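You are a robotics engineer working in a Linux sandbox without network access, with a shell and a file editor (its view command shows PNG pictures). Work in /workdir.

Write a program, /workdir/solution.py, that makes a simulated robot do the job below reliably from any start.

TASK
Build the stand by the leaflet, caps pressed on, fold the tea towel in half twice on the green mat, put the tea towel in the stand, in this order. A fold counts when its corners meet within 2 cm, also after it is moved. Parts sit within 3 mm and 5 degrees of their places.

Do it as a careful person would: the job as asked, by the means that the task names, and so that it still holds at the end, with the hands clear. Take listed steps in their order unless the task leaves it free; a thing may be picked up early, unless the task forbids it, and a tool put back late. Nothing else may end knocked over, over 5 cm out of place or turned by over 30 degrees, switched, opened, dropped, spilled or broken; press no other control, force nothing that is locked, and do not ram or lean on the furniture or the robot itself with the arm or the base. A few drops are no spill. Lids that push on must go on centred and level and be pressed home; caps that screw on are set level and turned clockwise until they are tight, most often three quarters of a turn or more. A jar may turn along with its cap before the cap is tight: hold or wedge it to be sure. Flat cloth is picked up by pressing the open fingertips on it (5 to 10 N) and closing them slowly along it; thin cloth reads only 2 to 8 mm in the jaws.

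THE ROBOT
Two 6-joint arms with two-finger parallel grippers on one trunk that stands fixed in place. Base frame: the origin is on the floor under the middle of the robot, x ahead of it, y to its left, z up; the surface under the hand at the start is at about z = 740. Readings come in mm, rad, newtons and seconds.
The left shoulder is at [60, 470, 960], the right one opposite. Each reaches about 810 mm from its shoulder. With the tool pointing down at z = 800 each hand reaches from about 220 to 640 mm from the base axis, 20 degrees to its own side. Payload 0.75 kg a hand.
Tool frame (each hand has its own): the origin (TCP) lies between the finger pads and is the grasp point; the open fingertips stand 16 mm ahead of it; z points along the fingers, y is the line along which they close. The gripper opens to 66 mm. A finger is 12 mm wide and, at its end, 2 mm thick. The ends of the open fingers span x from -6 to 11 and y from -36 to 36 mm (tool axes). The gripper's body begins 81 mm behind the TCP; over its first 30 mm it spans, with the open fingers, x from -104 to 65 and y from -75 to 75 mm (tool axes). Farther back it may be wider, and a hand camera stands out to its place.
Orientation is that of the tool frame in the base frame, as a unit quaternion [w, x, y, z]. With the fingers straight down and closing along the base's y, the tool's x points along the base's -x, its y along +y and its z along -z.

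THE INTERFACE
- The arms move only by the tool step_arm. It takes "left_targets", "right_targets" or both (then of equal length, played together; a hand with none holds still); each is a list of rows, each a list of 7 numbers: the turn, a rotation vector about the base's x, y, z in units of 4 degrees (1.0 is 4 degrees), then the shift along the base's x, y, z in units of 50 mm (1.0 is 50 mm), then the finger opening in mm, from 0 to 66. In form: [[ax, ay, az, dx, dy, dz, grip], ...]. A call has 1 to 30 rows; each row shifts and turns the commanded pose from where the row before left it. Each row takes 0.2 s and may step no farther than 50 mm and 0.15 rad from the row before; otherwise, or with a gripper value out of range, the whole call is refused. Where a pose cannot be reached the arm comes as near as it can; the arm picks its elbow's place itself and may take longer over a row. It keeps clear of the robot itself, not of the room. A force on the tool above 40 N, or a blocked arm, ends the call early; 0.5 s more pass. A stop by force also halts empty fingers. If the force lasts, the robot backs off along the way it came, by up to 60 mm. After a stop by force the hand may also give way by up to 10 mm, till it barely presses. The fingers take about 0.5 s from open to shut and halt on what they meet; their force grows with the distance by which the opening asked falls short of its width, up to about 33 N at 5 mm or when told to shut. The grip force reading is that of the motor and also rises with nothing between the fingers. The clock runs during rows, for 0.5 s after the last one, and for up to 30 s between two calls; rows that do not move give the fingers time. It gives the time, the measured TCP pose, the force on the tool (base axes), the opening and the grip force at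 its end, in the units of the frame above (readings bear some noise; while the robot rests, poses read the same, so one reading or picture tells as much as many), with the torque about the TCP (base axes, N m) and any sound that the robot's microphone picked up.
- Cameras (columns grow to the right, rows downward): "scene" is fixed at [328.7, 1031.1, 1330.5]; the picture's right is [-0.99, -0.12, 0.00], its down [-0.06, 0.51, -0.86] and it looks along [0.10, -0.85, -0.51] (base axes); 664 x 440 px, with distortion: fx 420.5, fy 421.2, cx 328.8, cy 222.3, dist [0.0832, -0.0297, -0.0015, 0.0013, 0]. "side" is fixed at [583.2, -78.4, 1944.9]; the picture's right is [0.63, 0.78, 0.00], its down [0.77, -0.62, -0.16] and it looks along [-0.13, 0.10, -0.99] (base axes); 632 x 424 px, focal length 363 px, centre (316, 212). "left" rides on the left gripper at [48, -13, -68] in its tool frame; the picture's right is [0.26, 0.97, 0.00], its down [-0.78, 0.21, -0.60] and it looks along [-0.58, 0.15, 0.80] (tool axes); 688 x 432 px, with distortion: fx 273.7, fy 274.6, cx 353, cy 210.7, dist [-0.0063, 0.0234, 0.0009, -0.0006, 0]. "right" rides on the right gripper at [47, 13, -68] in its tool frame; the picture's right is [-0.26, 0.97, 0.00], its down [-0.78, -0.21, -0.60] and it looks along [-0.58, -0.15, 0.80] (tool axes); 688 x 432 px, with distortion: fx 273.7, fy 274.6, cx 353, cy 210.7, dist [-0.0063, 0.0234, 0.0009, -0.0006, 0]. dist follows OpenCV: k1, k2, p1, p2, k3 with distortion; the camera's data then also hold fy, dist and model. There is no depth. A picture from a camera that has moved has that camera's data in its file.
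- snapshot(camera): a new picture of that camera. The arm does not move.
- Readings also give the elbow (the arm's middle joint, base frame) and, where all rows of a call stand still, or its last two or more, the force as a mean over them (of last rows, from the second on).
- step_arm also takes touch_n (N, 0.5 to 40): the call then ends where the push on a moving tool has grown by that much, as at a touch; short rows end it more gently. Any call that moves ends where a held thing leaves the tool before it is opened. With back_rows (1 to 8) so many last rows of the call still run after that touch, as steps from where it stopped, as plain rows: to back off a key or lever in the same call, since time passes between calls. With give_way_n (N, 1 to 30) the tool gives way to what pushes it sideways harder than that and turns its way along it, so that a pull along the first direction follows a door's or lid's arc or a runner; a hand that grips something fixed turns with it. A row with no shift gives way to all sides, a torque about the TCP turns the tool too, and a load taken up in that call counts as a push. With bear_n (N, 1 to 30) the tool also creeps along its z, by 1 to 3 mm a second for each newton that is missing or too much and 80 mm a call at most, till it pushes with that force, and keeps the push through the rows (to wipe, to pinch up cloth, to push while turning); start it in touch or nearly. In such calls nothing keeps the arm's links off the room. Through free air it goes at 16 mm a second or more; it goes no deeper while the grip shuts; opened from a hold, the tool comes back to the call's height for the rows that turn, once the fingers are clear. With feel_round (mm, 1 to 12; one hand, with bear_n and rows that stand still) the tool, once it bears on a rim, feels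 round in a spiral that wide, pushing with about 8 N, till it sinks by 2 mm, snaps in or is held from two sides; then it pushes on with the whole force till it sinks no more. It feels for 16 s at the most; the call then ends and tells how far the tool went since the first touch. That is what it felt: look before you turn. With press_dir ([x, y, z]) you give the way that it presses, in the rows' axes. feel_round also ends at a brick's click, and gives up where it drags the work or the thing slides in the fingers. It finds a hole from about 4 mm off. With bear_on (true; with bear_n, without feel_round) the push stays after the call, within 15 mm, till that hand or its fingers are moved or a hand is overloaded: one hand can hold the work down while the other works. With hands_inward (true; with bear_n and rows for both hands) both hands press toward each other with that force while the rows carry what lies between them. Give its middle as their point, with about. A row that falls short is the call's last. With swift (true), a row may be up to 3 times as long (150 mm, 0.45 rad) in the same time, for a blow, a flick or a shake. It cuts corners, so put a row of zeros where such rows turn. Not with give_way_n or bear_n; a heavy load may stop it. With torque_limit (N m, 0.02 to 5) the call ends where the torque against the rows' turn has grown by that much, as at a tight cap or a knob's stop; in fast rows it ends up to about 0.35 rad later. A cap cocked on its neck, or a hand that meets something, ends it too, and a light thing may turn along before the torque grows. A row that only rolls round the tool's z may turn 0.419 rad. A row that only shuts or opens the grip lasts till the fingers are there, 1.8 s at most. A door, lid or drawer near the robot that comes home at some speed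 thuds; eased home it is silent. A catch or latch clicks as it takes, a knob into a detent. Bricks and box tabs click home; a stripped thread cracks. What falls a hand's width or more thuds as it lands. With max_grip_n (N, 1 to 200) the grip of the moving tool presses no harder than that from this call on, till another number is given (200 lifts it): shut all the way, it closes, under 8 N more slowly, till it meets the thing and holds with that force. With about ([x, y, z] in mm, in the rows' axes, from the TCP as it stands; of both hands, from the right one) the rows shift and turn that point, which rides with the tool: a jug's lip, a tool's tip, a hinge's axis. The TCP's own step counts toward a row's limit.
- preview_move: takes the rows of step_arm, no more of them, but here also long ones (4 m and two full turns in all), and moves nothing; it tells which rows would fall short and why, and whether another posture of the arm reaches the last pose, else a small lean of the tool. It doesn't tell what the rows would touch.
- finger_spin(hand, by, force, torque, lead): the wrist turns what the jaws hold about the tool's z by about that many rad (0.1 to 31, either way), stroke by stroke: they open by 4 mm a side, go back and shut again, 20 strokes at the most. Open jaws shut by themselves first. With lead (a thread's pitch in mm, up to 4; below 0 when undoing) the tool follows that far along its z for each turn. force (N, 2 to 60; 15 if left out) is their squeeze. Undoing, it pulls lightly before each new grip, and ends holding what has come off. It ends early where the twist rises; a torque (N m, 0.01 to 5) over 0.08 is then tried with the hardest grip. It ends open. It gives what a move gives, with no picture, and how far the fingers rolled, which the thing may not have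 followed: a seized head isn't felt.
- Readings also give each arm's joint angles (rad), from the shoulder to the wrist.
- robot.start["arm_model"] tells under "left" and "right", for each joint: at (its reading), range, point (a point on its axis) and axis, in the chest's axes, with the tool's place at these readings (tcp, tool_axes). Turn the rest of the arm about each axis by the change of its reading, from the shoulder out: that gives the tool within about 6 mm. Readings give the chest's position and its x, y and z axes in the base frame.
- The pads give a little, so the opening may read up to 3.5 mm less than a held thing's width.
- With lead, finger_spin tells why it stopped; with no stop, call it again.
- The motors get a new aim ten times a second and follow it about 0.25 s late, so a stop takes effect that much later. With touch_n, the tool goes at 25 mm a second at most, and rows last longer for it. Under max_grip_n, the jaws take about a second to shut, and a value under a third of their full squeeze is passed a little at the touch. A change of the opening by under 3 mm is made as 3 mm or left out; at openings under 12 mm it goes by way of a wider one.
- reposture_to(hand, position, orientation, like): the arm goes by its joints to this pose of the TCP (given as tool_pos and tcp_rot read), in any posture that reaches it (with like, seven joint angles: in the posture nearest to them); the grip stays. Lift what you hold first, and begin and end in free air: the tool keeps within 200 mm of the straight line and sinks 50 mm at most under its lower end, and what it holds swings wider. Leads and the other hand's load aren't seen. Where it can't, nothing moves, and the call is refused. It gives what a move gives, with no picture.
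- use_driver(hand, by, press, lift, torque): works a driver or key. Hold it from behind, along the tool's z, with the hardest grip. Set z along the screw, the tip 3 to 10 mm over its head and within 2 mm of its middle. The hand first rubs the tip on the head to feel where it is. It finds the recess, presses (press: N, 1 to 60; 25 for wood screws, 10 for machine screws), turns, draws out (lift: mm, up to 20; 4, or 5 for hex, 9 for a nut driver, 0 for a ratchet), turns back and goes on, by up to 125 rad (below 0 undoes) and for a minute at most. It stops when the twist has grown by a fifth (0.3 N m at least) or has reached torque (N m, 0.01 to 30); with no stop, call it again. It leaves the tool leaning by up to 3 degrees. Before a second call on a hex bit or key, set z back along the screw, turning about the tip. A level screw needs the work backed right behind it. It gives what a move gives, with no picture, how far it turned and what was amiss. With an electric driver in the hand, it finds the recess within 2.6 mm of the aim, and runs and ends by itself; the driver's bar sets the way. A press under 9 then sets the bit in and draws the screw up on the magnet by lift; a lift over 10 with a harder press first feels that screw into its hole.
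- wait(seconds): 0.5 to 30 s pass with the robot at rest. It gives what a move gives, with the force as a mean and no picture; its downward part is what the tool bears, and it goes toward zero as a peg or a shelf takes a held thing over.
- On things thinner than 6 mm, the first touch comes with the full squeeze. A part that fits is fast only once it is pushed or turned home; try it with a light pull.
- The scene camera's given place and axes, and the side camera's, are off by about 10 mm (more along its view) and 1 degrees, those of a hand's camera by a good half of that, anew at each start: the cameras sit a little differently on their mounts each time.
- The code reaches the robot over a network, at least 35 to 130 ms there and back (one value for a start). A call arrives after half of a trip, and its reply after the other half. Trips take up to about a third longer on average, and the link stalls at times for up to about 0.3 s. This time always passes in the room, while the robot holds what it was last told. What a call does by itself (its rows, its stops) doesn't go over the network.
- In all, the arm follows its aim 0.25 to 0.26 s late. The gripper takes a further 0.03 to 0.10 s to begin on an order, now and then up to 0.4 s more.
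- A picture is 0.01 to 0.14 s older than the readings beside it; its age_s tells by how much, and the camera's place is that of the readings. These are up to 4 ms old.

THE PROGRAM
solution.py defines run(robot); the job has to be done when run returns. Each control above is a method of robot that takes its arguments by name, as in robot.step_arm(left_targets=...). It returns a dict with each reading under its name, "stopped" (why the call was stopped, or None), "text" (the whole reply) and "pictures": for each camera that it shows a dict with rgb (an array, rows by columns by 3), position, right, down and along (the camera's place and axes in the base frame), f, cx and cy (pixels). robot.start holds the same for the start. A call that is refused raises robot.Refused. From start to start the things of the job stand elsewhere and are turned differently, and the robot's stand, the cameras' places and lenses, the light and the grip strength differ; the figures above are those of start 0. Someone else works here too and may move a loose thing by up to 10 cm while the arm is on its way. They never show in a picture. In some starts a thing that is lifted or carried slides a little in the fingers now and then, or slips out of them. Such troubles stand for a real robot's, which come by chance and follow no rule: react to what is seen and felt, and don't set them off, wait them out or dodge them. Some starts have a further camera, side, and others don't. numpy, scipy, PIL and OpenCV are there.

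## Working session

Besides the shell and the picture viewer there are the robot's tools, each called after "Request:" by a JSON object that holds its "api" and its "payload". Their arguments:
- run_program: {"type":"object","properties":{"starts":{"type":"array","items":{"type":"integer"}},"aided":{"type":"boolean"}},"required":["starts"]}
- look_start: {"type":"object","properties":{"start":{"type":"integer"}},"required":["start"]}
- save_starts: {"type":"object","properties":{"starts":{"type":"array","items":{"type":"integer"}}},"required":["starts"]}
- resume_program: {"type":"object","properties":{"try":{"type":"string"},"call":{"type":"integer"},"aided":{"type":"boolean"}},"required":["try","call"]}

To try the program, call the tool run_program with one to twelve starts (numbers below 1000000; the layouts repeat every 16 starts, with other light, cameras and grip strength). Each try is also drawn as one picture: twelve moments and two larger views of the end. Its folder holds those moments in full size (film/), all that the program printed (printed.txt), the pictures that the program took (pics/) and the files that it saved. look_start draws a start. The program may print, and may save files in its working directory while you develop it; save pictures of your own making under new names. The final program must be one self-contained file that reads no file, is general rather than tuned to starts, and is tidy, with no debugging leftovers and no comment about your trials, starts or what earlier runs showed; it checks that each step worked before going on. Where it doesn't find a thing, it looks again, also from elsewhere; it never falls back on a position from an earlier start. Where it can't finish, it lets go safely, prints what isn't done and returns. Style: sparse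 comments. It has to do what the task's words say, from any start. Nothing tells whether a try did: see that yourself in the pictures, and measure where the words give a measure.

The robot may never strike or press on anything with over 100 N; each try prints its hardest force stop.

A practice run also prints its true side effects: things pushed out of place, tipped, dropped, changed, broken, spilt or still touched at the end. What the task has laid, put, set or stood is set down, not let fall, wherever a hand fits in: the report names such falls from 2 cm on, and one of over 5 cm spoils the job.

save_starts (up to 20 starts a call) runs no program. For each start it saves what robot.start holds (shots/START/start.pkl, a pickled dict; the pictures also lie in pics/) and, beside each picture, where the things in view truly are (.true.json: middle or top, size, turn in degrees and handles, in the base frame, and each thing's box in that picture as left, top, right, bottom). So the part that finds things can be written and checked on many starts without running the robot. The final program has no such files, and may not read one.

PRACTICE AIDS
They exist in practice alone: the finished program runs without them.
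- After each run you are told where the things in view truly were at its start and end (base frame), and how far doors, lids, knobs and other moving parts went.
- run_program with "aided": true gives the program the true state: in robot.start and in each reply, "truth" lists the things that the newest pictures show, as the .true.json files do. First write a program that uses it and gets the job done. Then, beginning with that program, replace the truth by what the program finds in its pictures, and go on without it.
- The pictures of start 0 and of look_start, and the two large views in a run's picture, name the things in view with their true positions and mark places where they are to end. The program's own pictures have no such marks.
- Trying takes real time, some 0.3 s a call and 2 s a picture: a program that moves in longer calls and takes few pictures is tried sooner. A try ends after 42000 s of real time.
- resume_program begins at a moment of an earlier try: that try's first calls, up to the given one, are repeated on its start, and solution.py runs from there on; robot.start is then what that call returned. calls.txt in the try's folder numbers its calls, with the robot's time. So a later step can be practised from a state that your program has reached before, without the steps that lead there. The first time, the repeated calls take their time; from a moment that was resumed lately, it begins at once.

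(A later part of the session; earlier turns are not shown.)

View /workdir/view/a.png

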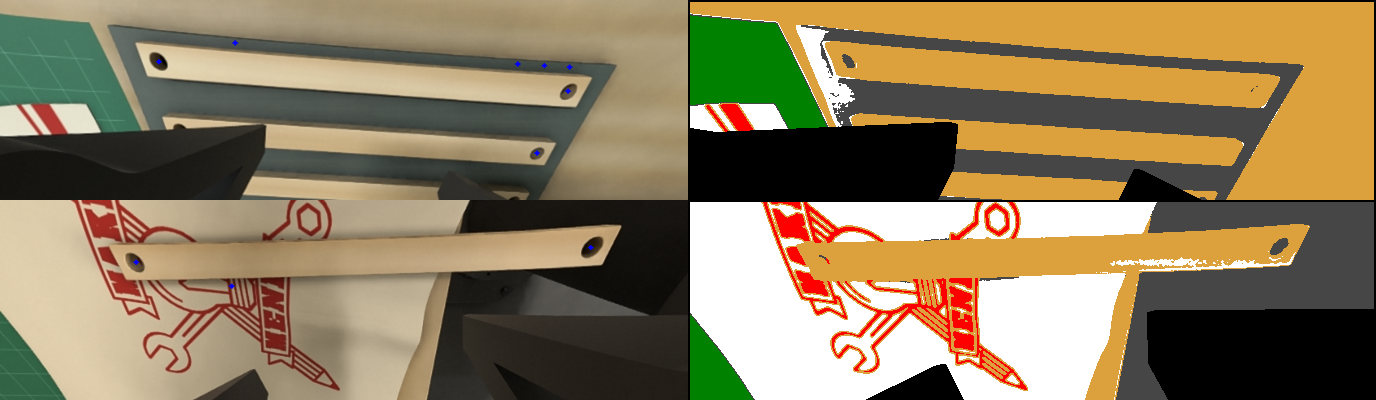

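```bash
cd /workdir && python3 - <<'E'
p='/workdir/src/e_find.py'; s=open(p).read()
a=s.index('def share_of'); 
s=s[:a]+'''def share_of(colour, points, shots):
    """Which share of the points has that colour, going by the pictures that see them."""
    seen = np.array([shot.colour_at(points) for shot in shots])
    return (seen == colour).sum(0).sum(-1) / np.maximum((seen > 0).sum(0).sum(-1), 1)


def best_rectangle(chart, merits, half_length, half_width, band, step):
    """The level pose (height zero) of the rectangle with the most merit just inside it and the least just outside."""
    reach = int((np.hypot(half_length, half_width) + band) / chart.cell)
    x, y = np.meshgrid(*[np.arange(-reach, reach + 1) * chart.cell] * 2)
    peaks = []
    for turn in rad(np.arange(-90, 90, step)):
        c, s = np.cos(turn), np.sin(turn)
        out = np.maximum(np.abs(c * x + s * y) - half_length, np.abs(c * y - s * x) - half_width)
        mask = (-np.sign(out) * (np.abs(out) < band)).astype(np.float32)
        merit = cv2.filter2D(merits.astype(np.float32), -1, mask, borderType=cv2.BORDER_CONSTANT)
        peaks.append((merit.max(), turn, chart.place(np.unravel_index(merit.argmax(), merit.shape)[::-1])))
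    _, turn, spot = max(peaks, key=lambda peak: peak[0])
    return frame(at_height(spot, 0), rz(turn))


def find_holes(shot, chart, z):
    """Dark spots in wood or teal: (colour, place)."""
    holes, turns = [], np.arange(8) * np.pi / 4
    green = lookup(shot.smooth[..., 1] * shot.clear, chart.pixels(shot, z))
    around = np.sort([np.roll(green, (6.8 / chart.cell * toward(turn)[:2]).round().astype(int), (1, 0))
                      for turn in turns], axis=0)
    depth = cv2.GaussianBlur(green, (0, 0), 2.2 / chart.cell) / (around[1:4].mean(0) + 1)
    lowest = (depth == cv2.erode(depth, np.ones((11, 11)))) & (depth < 0.75) & (around[0] > 0)
    for spot in chart.place(np.argwhere(lowest)[:, ::-1]):
        rim = shot.colour_at(ring(*spot, z, 7.0, turns)[0])
        if shot.colour_at([[*spot, z]])[0] not in (UNSEEN, RED):
            holes += [(colour, at_height(spot, z)) for colour in (WOOD, TEAL) if (rim == colour).sum() >= 6]
    return holes


def slat_guesses(shot, bar, holes):
    """Poses in which the bar might lie, going by two of the holes, or by one and the edges that run from it."""
    eye, line = shot.camera[:3, 3], np.linspace(12, bar.span - 40, 30)[:, None]
    for first, second in itertools.combinations(holes, 2):
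        scale = bar.span / norm(second - first)
        middle = eye + scale * ((first + second) / 2 - eye) - SLAT_HEIGHT * UP
        if -8 < middle[2] - TABLE < 35 and share_of(bar.colour, first + line * unit(second - first), [shot]) > 0.6:
            yield frame(middle, rz(bearing(second - first)))
    axes = np.array([rz(turn) for turn in rad(np.arange(0, 360, 0.5))])
    for spot in holes:
        lanes = [spot + line * axes[:, None, :, 0] + side * axes[:, None, :, 1] for side in (-13, -5, 5, 13)]
        shades = [lookup(shot.smooth * shot.clear[..., None], shot.project(lane)) for lane in lanes]
        seen = np.min(shades, axis=(0, 3)) > 0
        steps = [np.minimum(norm(a - b, axis=2) / (norm(a + b, axis=2) + 1), 0.08) for a, b in (shades[:2], shades[2:])]
        filled = np.minimum(share_of(bar.colour, lanes[1], [shot]), share_of(bar.colour, lanes[2], [shot]))
        best = (filled + (seen * sum(steps)).sum(1) / (seen.sum(1) + 3)).argmax()
        for level in (TABLE, TRAY) if filled[best] > 0.7 else ():
            hole = eye + (spot - eye) * (level + SLAT_HEIGHT - eye[2]) / (spot[2] - eye[2])
            yield frame(hole + bar.span / 2 * axes[best, :, 0] - SLAT_HEIGHT * UP, axes[best])


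def find_slats(shots, low, high):
    """The slats that lie flat in a region: (bar, pose, merit), best first. One end may be covered."""
    chart, found = Chart(low, high, 1.0), []
    for shot in shots:
        holes = find_holes(shot, chart, TRAY + 7)
        for bar in (LONG, SHORT):
            spine = np.linspace(*bar.holes, 30)
            for guess in slat_guesses(shot, bar, [spot for colour, spot in holes if colour == bar.colour]):
                pose, support = fit(bar.shape, guess, [shot], np.array([2, 2, 2, 0.1, 0.5, 1]))
                colours = shot.colour_at(apply(pose, spine))
                if support > 0.5 and (colours == bar.colour).sum() > 10:
                    found.append((bar, pose, support * np.sqrt(np.mean(colours > 0))))
    slats = []
    for bar, pose, merit in sorted(found, key=lambda slat: -slat[2]):
        if all(not lies_along(bar, pose, other) for _, other, _ in slats):
            slats.append((bar, pose, merit))
    return slats


def lies_along(bar, pose, other):
    ends = apply(inverse(other) @ pose, bar.holes)
    return abs(ends[:, 1].mean()) < 14 and abs(ends[:, 0].mean()) < bar.span / 2 and np.ptp(ends[:, 1]) < 50


def find_board(shot, near):
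    """The price board standing within reach of a pose, and its merit. Its lettering faces its own y."""
    grey = shot.smooth.max(2)
    dark = (grey < 0.42 * np.percentile(grey[shot.clear > 0], 90)) & (shot.colours == DARK)
    merits = (2.0 * cv2.morphologyEx(dark.astype(np.uint8), cv2.MORPH_CLOSE, np.ones((9, 9))) - 1) * shot.clear
    chart = Chart(near[:2, 3] - 250, near[:2, 3] + 250, 2.0)
    level = raised(best_rectangle(chart, lookup(merits, chart.pixels(shot, near[2, 3] + 15)), 108, 14, 14, 1.0), near[2, 3])
    options = []
    for across in range(-15, 16, 3):
        pose = search(BOARD.shape, level @ frame([0, across, 0]), [shot], np.array([6, 1.5, 0, 0, 0, 1.5]), 1500)
        options.append(fit(BOARD.shape, pose, [shot], np.array([2, 2, 2, 0.1, 0.3, 1])))
    pose, support = max(options, key=lambda option: (merits * shot.cover(BOARD.shape.corners, option[0])).sum())
    side = np.sign(apply(inverse(pose), shot.camera[:3, 3])[1])
    face = apply(pose, [[x, 3.8 * side, z] for x in range(-70, 70, 2) for z in range(22, 44, 2)])
    shades = lookup(grey, shot.project(face))
    lettered = np.mean(shades > 1.6 * np.percentile(shades, 25)) > 0.06
    say('   board', pose[:3, 3], support, float(np.mean(shades > 1.6 * np.percentile(shades, 25))))  #dev
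    filled = merits[shot.cover(BOARD.shape.corners, pose) > 0].mean()
    return pose if lettered == (side > 0) else pose @ HALF_TURN, support * (filled > 0.6)


def find_stand(shots, low, high):
    """The stand's rough pose, and whether its red dowels are where that puts them."""
    chart = Chart(low, high, 3.0)
    colours = chart.colours(shots, BASE)
    pale = np.select([colours == PALE, (colours == WOOD) | (colours == GREEN) | (colours == RED)], [1, -1], 0)
    pose, shape = raised(best_rectangle(chart, pale, 143, 113, 20, 2.0), BASE), stand_shape()
    pose = search(shape, pose, shots, np.array([6, 6, 0, 0, 0, 2]))
    pose, _ = fit(shape, pose, shots, np.array([3, 3, 2, 0.2, 0.2, 1]))
    shafts = [[-DOWEL_X, y, z] for y in (-DOWEL_Y, DOWEL_Y) for z in range(10, 54, 3)]
    pose = max((pose, pose @ HALF_TURN), key=lambda option: share_of(RED, apply(option, shafts), shots))
    return pose, share_of(RED, apply(pose, shafts), shots)


'''+s[s.index('def find_caps'):]
s=s.replace("CAP, CAP_HEIGHT = 12.0, 19.0\n","CAP, CAP_HEIGHT = 12.0, 19.0\nHALF_TURN = frame(axes=rz(np.pi))\n")
open(p,'w').write(s)
p='/workdir/src/c_shot.py'; s=open(p).read()
a=s.index('    def cover(self'); b=s.index('    @functools.cached_property')
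s=s[:a]+'''    def cover(self, solids, pose):
        """The pixels that convex solids, each given by points on it, cover at pose."""
        mask = np.zeros_like(self.clear)
        for points in solids:
            points = apply(pose, points)
            ahead = points[(points - self.camera[:3, 3]) @ self.camera[:3, 2] > 10]
            if len(ahead):
                cv2.fillConvexPoly(mask, cv2.convexHull((8 * self.project(ahead)).round().astype(np.int32)), 1, shift=3)
        return mask

    def without(self, solids, pose):
        """The same picture with the pixels of those solids left out."""
        other = copy.copy(self)
        other.clear = self.clear & (1 - cv2.dilate(self.cover(solids, pose), np.ones((15, 15))))
        other.__dict__.pop('colours', None)
        return other

'''+s[b:]
open(p,'w').write(s)
p='/workdir/src/d_fit.py'; s=open(p).read()
s=s.replace('''        self.rods, self.rings = rods, rings
''','''        self.rods, self.rings = rods, rings
        self.corners = [list(itertools.product(np.linspace(low[0], high[0], 15), *zip(low[1:], high[1:])))
                        for low, high in self.blocks]
''')
open(p,'w').write(s)
E
cd dev && python3 - <<'E'
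from lib import *
import time
for r in ('024_start0','024_start1','024_start9','024_start13'):
    S=shots(r); st=int(r.split('start')[1])
    t=time.time(); F=find_slats([s for s in S if s.tag=='survey' and s.arm.name=='left'],(220,60),(880,760))
    print(r,'%.1fs'%(time.time()-t),' '.join('%s(%d,%d,%d)%.2f'%(b.name[0],*p[:3,3],m) for b,p,m in sorted(F,key=lambda f:f[1][0,3])))
    print('    truth',' '.join('%s(%d,%d,%d)'%(t['name'][0],*t['centre']) for t in sorted([t for t in truth_things(st) if t['name'] in('long slat','short slat') and 'centre' in t],key=lambda t:t['centre'][0])))
    stand,m=find_stand([s for s in S if s.tag=='survey' and s.arm.name=='right'],(180,-760),(800,-100))
    B=[s for s in S if s.tag=='bar']
    t=time.time(); p,m2=find_board(B[0],stand); print('    board',xyy(inverse(stand)@p),m2,m,'%.1fs'%(time.time()-t))
    for s in B[1:8]:
        c=s.on_plane([[353,60]],760)[0]; F=find_slats([s],c[:2]-200,c[:2]+200)
        print('      ',s.n,' '.join('%s(%.1f,%.1f,%.1f)%.2f'%(b.name[0],*p[:3,3],m) for b,p,m in F))
E
```

```text
024_start0 1.8s l(314,398,739)0.62 l(329,430,747)0.99 l(372,433,747)0.99 l(415,435,747)0.99 l(458,437,748)0.99 s(498,479,747)0.97 s(541,481,747)0.98 s(552,493,758)0.41 s(558,479,755)0.43 s(583,483,748)0.98 s(630,516,748)0.96
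    truth l(328,432,754) l(371,435,754) l(414,437,754) l(457,440,754) s(497,482,754) s(540,484,754) s(583,486,754) s(628,520,754)
   board [ 499.7  -345.92  750.27] 0.78471076 0.49
    board [ 1.24  0.18  0.69 89.97] 0.78471076 1.0 0.8s
       74 l(330.6,430.3,746.7)0.85 s(506.9,479.0,740.1)0.77
       87 l(342.5,-0.6,741.8)0.97
       116 l(348.5,-0.1,741.8)0.97
       146 l(346.0,-0.8,741.7)0.97
       178 l(345.0,2.2,741.2)0.97
       210 l(352.6,2.4,741.7)0.96
       242 l(352.4,4.2,740.8)0.72
024_start1 1.4s l(297,312,749)0.99 l(339,313,749)0.99 l(382,313,748)0.99 l(425,314,747)0.99 s(467,355,748)0.97 s(554,216,748)0.97 s(628,424,750)0.81 s(642,428,736)0.95 s(729,315,751)0.85 s(745,315,739)0.95
    truth l(296,313,755) l(339,314,755) l(381,316,755) l(424,317,755) s(466,358,755) s(554,219,755) s(638,433,745) s(746,321,745)
   board [ 408.92 -451.25  751.43] 0.8415463 0.43
    board [ 0.58  0.6   0.71 90.05] 0.8415463 1.0 0.8s
024_start9 1.8s l(317,390,748)0.67 l(335,391,749)0.99 l(378,389,749)0.99 l(421,386,749)0.99 l(464,384,749)0.99 s(509,421,749)0.96 s(594,416,750)0.98 s(637,414,750)0.97 s(752,355,741)0.94
    truth l(338,394,754) l(381,392,754) l(423,390,754) l(466,388,754) s(511,426,754) s(596,421,754) s(639,419,754) s(754,363,745)
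   board [ 491.   -389.42  753.21] 0.72189885 0.44
    board [ 1.04 -0.37  0.42 89.81] 0.72189885 1.0 0.8s
       73 l(335.6,391.8,749.5)0.98 l(378.4,389.7,749.6)0.86 s(520.4,418.2,739.8)0.81
024_start13 1.6s l(282,478,750)0.99 l(324,476,750)0.99 l(367,475,749)0.99 l(410,473,749)0.99 s(497,509,749)0.97 s(539,507,749)0.98 s(557,503,758)0.52 s(582,505,749)0.98 s(746,441,739)0.96
    truth l(281,477,754) l(324,475,754) l(367,472,754) l(409,470,754) s(497,506,754) s(539,504,754) s(582,502,754) s(746,437,745)
   board [ 417.08 -340.28  751.42] 0.68139064 0.43
    board [-0.01  0.58  0.   90.07] 0.68139064 1.0 0.8s
```

```bash
cd /workdir && python3 - <<'E'
p='/workdir/src/e_find.py'; s=open(p).read()
a=s.index("            spine = np.linspace(*bar.holes, 30)"); b=s.index("    slats = []")
s=s[:a]+'''            spine, spread = np.linspace(*bar.holes, 30), np.array([2, 2, 2, 0.1, 0.5, 1])
            for guess in slat_guesses(shot, bar, [spot for colour, spot in holes if colour == bar.colour]):
                pose, support = fit(bar.shape, guess, [shot], spread)
                if support > 0.5 and len(shots) > 1:
                    pose, support = fit(bar.shape, pose, shots, spread)
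                colours = np.array([other.colour_at(apply(pose, spine)) for other in shots])
                if support > 0.5 and (colours == bar.colour).any(0).sum() > 10:
                    found.append((bar, pose, support * np.sqrt(np.mean(colours.any(0)))))
'''+s[b:]
s=s.replace('''        if all(not lies_along(bar, pose, other) for _, other, _ in slats):''','''        if not any(lies_along(bar, pose, other, 14 if merit > 0.85 else 24) for _, other, _ in slats):''')
s=s.replace("def lies_along(bar, pose, other):","def lies_along(bar, pose, other, within):").replace("abs(ends[:, 1].mean()) < 14 and","abs(ends[:, 1].mean()) < within and")
open(p,'w').write(s)
E
cd dev && cat > t8.py <<'E'
from lib import *
import time
for r in sys.argv[1:]:
    S=shots(r,'survey'); st=int(r.split('start')[1])
    t=time.time(); F=find_slats([s for s in S if s.arm.name=='left'][:6],(220,60),(880,760))
    print(r,'%.1fs'%(time.time()-t),' '.join('%s(%d,%d,%d)%.2f'%(b.name[0],*p[:3,3],m) for b,p,m in sorted(F,key=lambda f:f[1][0,3])))
    print('    truth',' '.join('%s(%d,%d,%d)'%(t['name'][0],*t['centre']) for t in sorted([t for t in truth_things(st) if t['name'] in('long slat','short slat') and 'centre' in t],key=lambda t:t['centre'][0])))
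E
python3 t8.py 024_start{0,1,9,13} 023_start{5,8,11}; python3 - <<'E'
from lib import *
ims=[]
for r in ('023_start6','023_start0'):
    for s in shots(r,'cap')[:4]:
        red=(s.colours==RED).astype(np.uint8); n,l,st,c=cv2.connectedComponentsWithStats(cv2.morphologyEx(red,cv2.MORPH_OPEN,np.ones((11,11))))
        if n<2: continue
        k=1+np.argmin(norm(c[1:]-[353,70],axis=1)); x,y=c[k].astype(int); y=max(y,45)
        ims.append(cv2.resize(s.rgb[y-45:y+45,x-45:x+45],None,fx=3,fy=3,interpolation=cv2.INTER_CUBIC)); print(r,s.tag,s.camera[:3,3],s.on_plane([c[k]],758))
grid(ims,cols=4)
E
```

```text
024_start0 3.0s l(329,430,747)0.99 l(372,433,746)0.99 l(415,435,746)0.99 l(458,437,747)0.99 s(498,479,746)0.97 s(541,481,746)0.97 s(585,484,745)0.96 s(630,517,745)0.95
    truth l(328,432,754) l(371,435,754) l(414,437,754) l(457,440,754) s(497,482,754) s(540,484,754) s(583,486,754) s(628,520,754)
024_start1 2.7s l(297,312,749)0.99 l(339,313,749)0.99 l(382,313,747)0.99 l(425,314,747)0.99 s(467,355,747)0.95 s(554,215,747)0.94 s(640,428,738)0.93 s(744,315,739)0.92
    truth l(296,313,755) l(339,314,755) l(381,316,755) l(424,317,755) s(466,358,755) s(554,219,755) s(638,433,745) s(746,321,745)
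024_start9 3.3s l(335,391,749)0.99 l(378,389,749)0.99 l(421,386,749)0.99 l(464,383,749)0.98 s(509,421,749)0.95 s(594,416,750)0.96 s(637,413,750)0.91 s(752,357,741)0.92
    truth l(338,394,754) l(381,392,754) l(423,390,754) l(466,388,754) s(511,426,754) s(596,421,754) s(639,419,754) s(754,363,745)
024_start13 3.1s l(282,478,750)0.99 l(324,476,750)0.99 l(367,475,749)0.99 l(410,473,750)0.99 s(497,509,750)0.96 s(539,507,750)0.96 s(582,505,750)0.97 s(746,441,740)0.95
    truth l(281,477,754) l(324,475,754) l(367,472,754) l(409,470,754) s(497,506,754) s(539,504,754) s(582,502,754) s(746,437,745)
023_start5 0.9s l(327,319,750)0.93 l(370,320,748)0.91 l(412,321,748)0.83 l(457,324,742)0.67 s(498,364,746)0.78 s(541,365,745)0.85 s(584,366,745)0.86 s(718,332,734)0.80
    truth l(338,315,754) l(380,316,754) l(423,316,754) l(466,317,754) s(508,357,754) s(551,358,754) s(594,358,754) s(723,323,751)
023_start8 1.3s l(298,395,749)0.95 l(341,394,750)0.99 l(426,393,750)0.94 s(470,432,750)0.95 s(514,460,750)0.95 s(555,431,750)0.96 s(598,431,750)0.97 l(744,375,741)0.91
    truth l(285,395,754) l(328,395,754) l(413,395,754) s(456,435,754) s(500,463,754) s(542,435,754) s(585,435,754) l(731,380,745)
023_start11 1.1s l(304,429,748)0.99 l(345,436,748)0.99 l(388,444,748)0.99 l(430,452,749)0.97 s(465,499,748)0.97 s(507,506,748)0.96 s(549,514,749)0.96 s(635,467,745)0.73
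    truth l(307,431,754) l(349,439,754) l(391,447,754) l(433,455,754) s(468,502,754) s(510,510,754) s(552,517,754) s(639,470,751)
023_start6 cap [474.47 298.06 876.22] [[502.06 280.47 758.  ]]
023_start6 cap [572.9  359.18 882.09] [[607.27 344.29 758.  ]]
023_start0 cap [492.92 299.99 888.12] [[516.88 293.57 758.  ]]
023_start0 cap [588.36 319.55 883.4 ] [[630.28 307.2  758.  ]]
```

View /workdir/view/a.png

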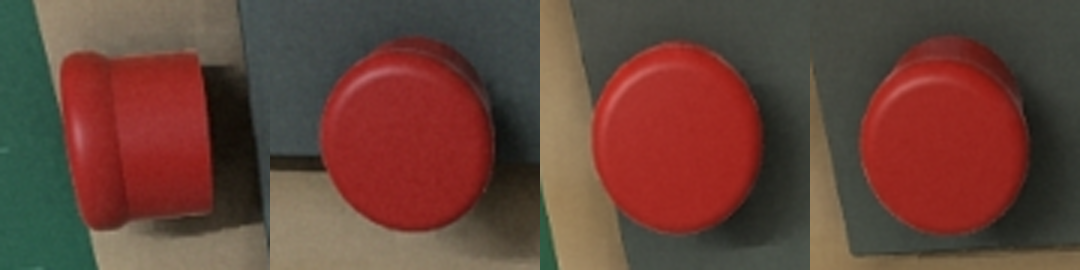

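```bash
cd /workdir && ls . src dev runs && wc -l src/*.py
```

```text
.:
dev
pics
runs
shots
solution.py
src
start0
view

dev:
_all.py
an1.py
an2.py
an3.py
an4.py
an5.py
ba.py
base0.py
build.py
cloth0.py
devtools.py
e10.py
e11.py
e12.py
e13.py
e14.py
e15.py
e16.py
e17.py
e18.py
e19.py
e2.py
e20.py
e21.py
e22.py
e23.py
e3.py
e4.py
e5.py
e6.py
e7.py
e8.py
e9.py
kin.py
lib.py
mont.py
summ.py
t1.py
t2.py
t3.py
t4.py
t5.py
t6.py
t7.py
t8.py
tri.py

runs:
002_start0
003_start0
004_start0
004_start16
005_start0
006_start0
006_start2
006_start3
007_start0
008_start0
008_start16
008_start32
008_start48
008_start64
008_start80
009_start0
009_start16
009_start32
009_start48
010_start0
011_start0
011_start16
011_start32
012_start0
012_start16
012_start32
012_start48
013_start0
013_start16
013_start32
013_start48
014_start0
015_start0
016_start0
017_start0
018_start0
018_start16
018_start32
018_start48
019_start32
020_start32
021_start32
022_start0
023_start0
023_start11
023_start15
023_start5
023_start6
023_start8
024_start0
024_start1
024_start13
024_start9
025_start0
026_start0
027_start0
028_start0
029_start0

src:
a_geom.py
b_arm.py
c_shot.py
d_fit.py
e_find.py
f_hand.py
  112 src/a_geom.py
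  284 src/b_arm.py
  215 src/c_shot.py
  129 src/d_fit.py
  165 src/e_find.py
   64 src/f_hand.py
  969 total
```

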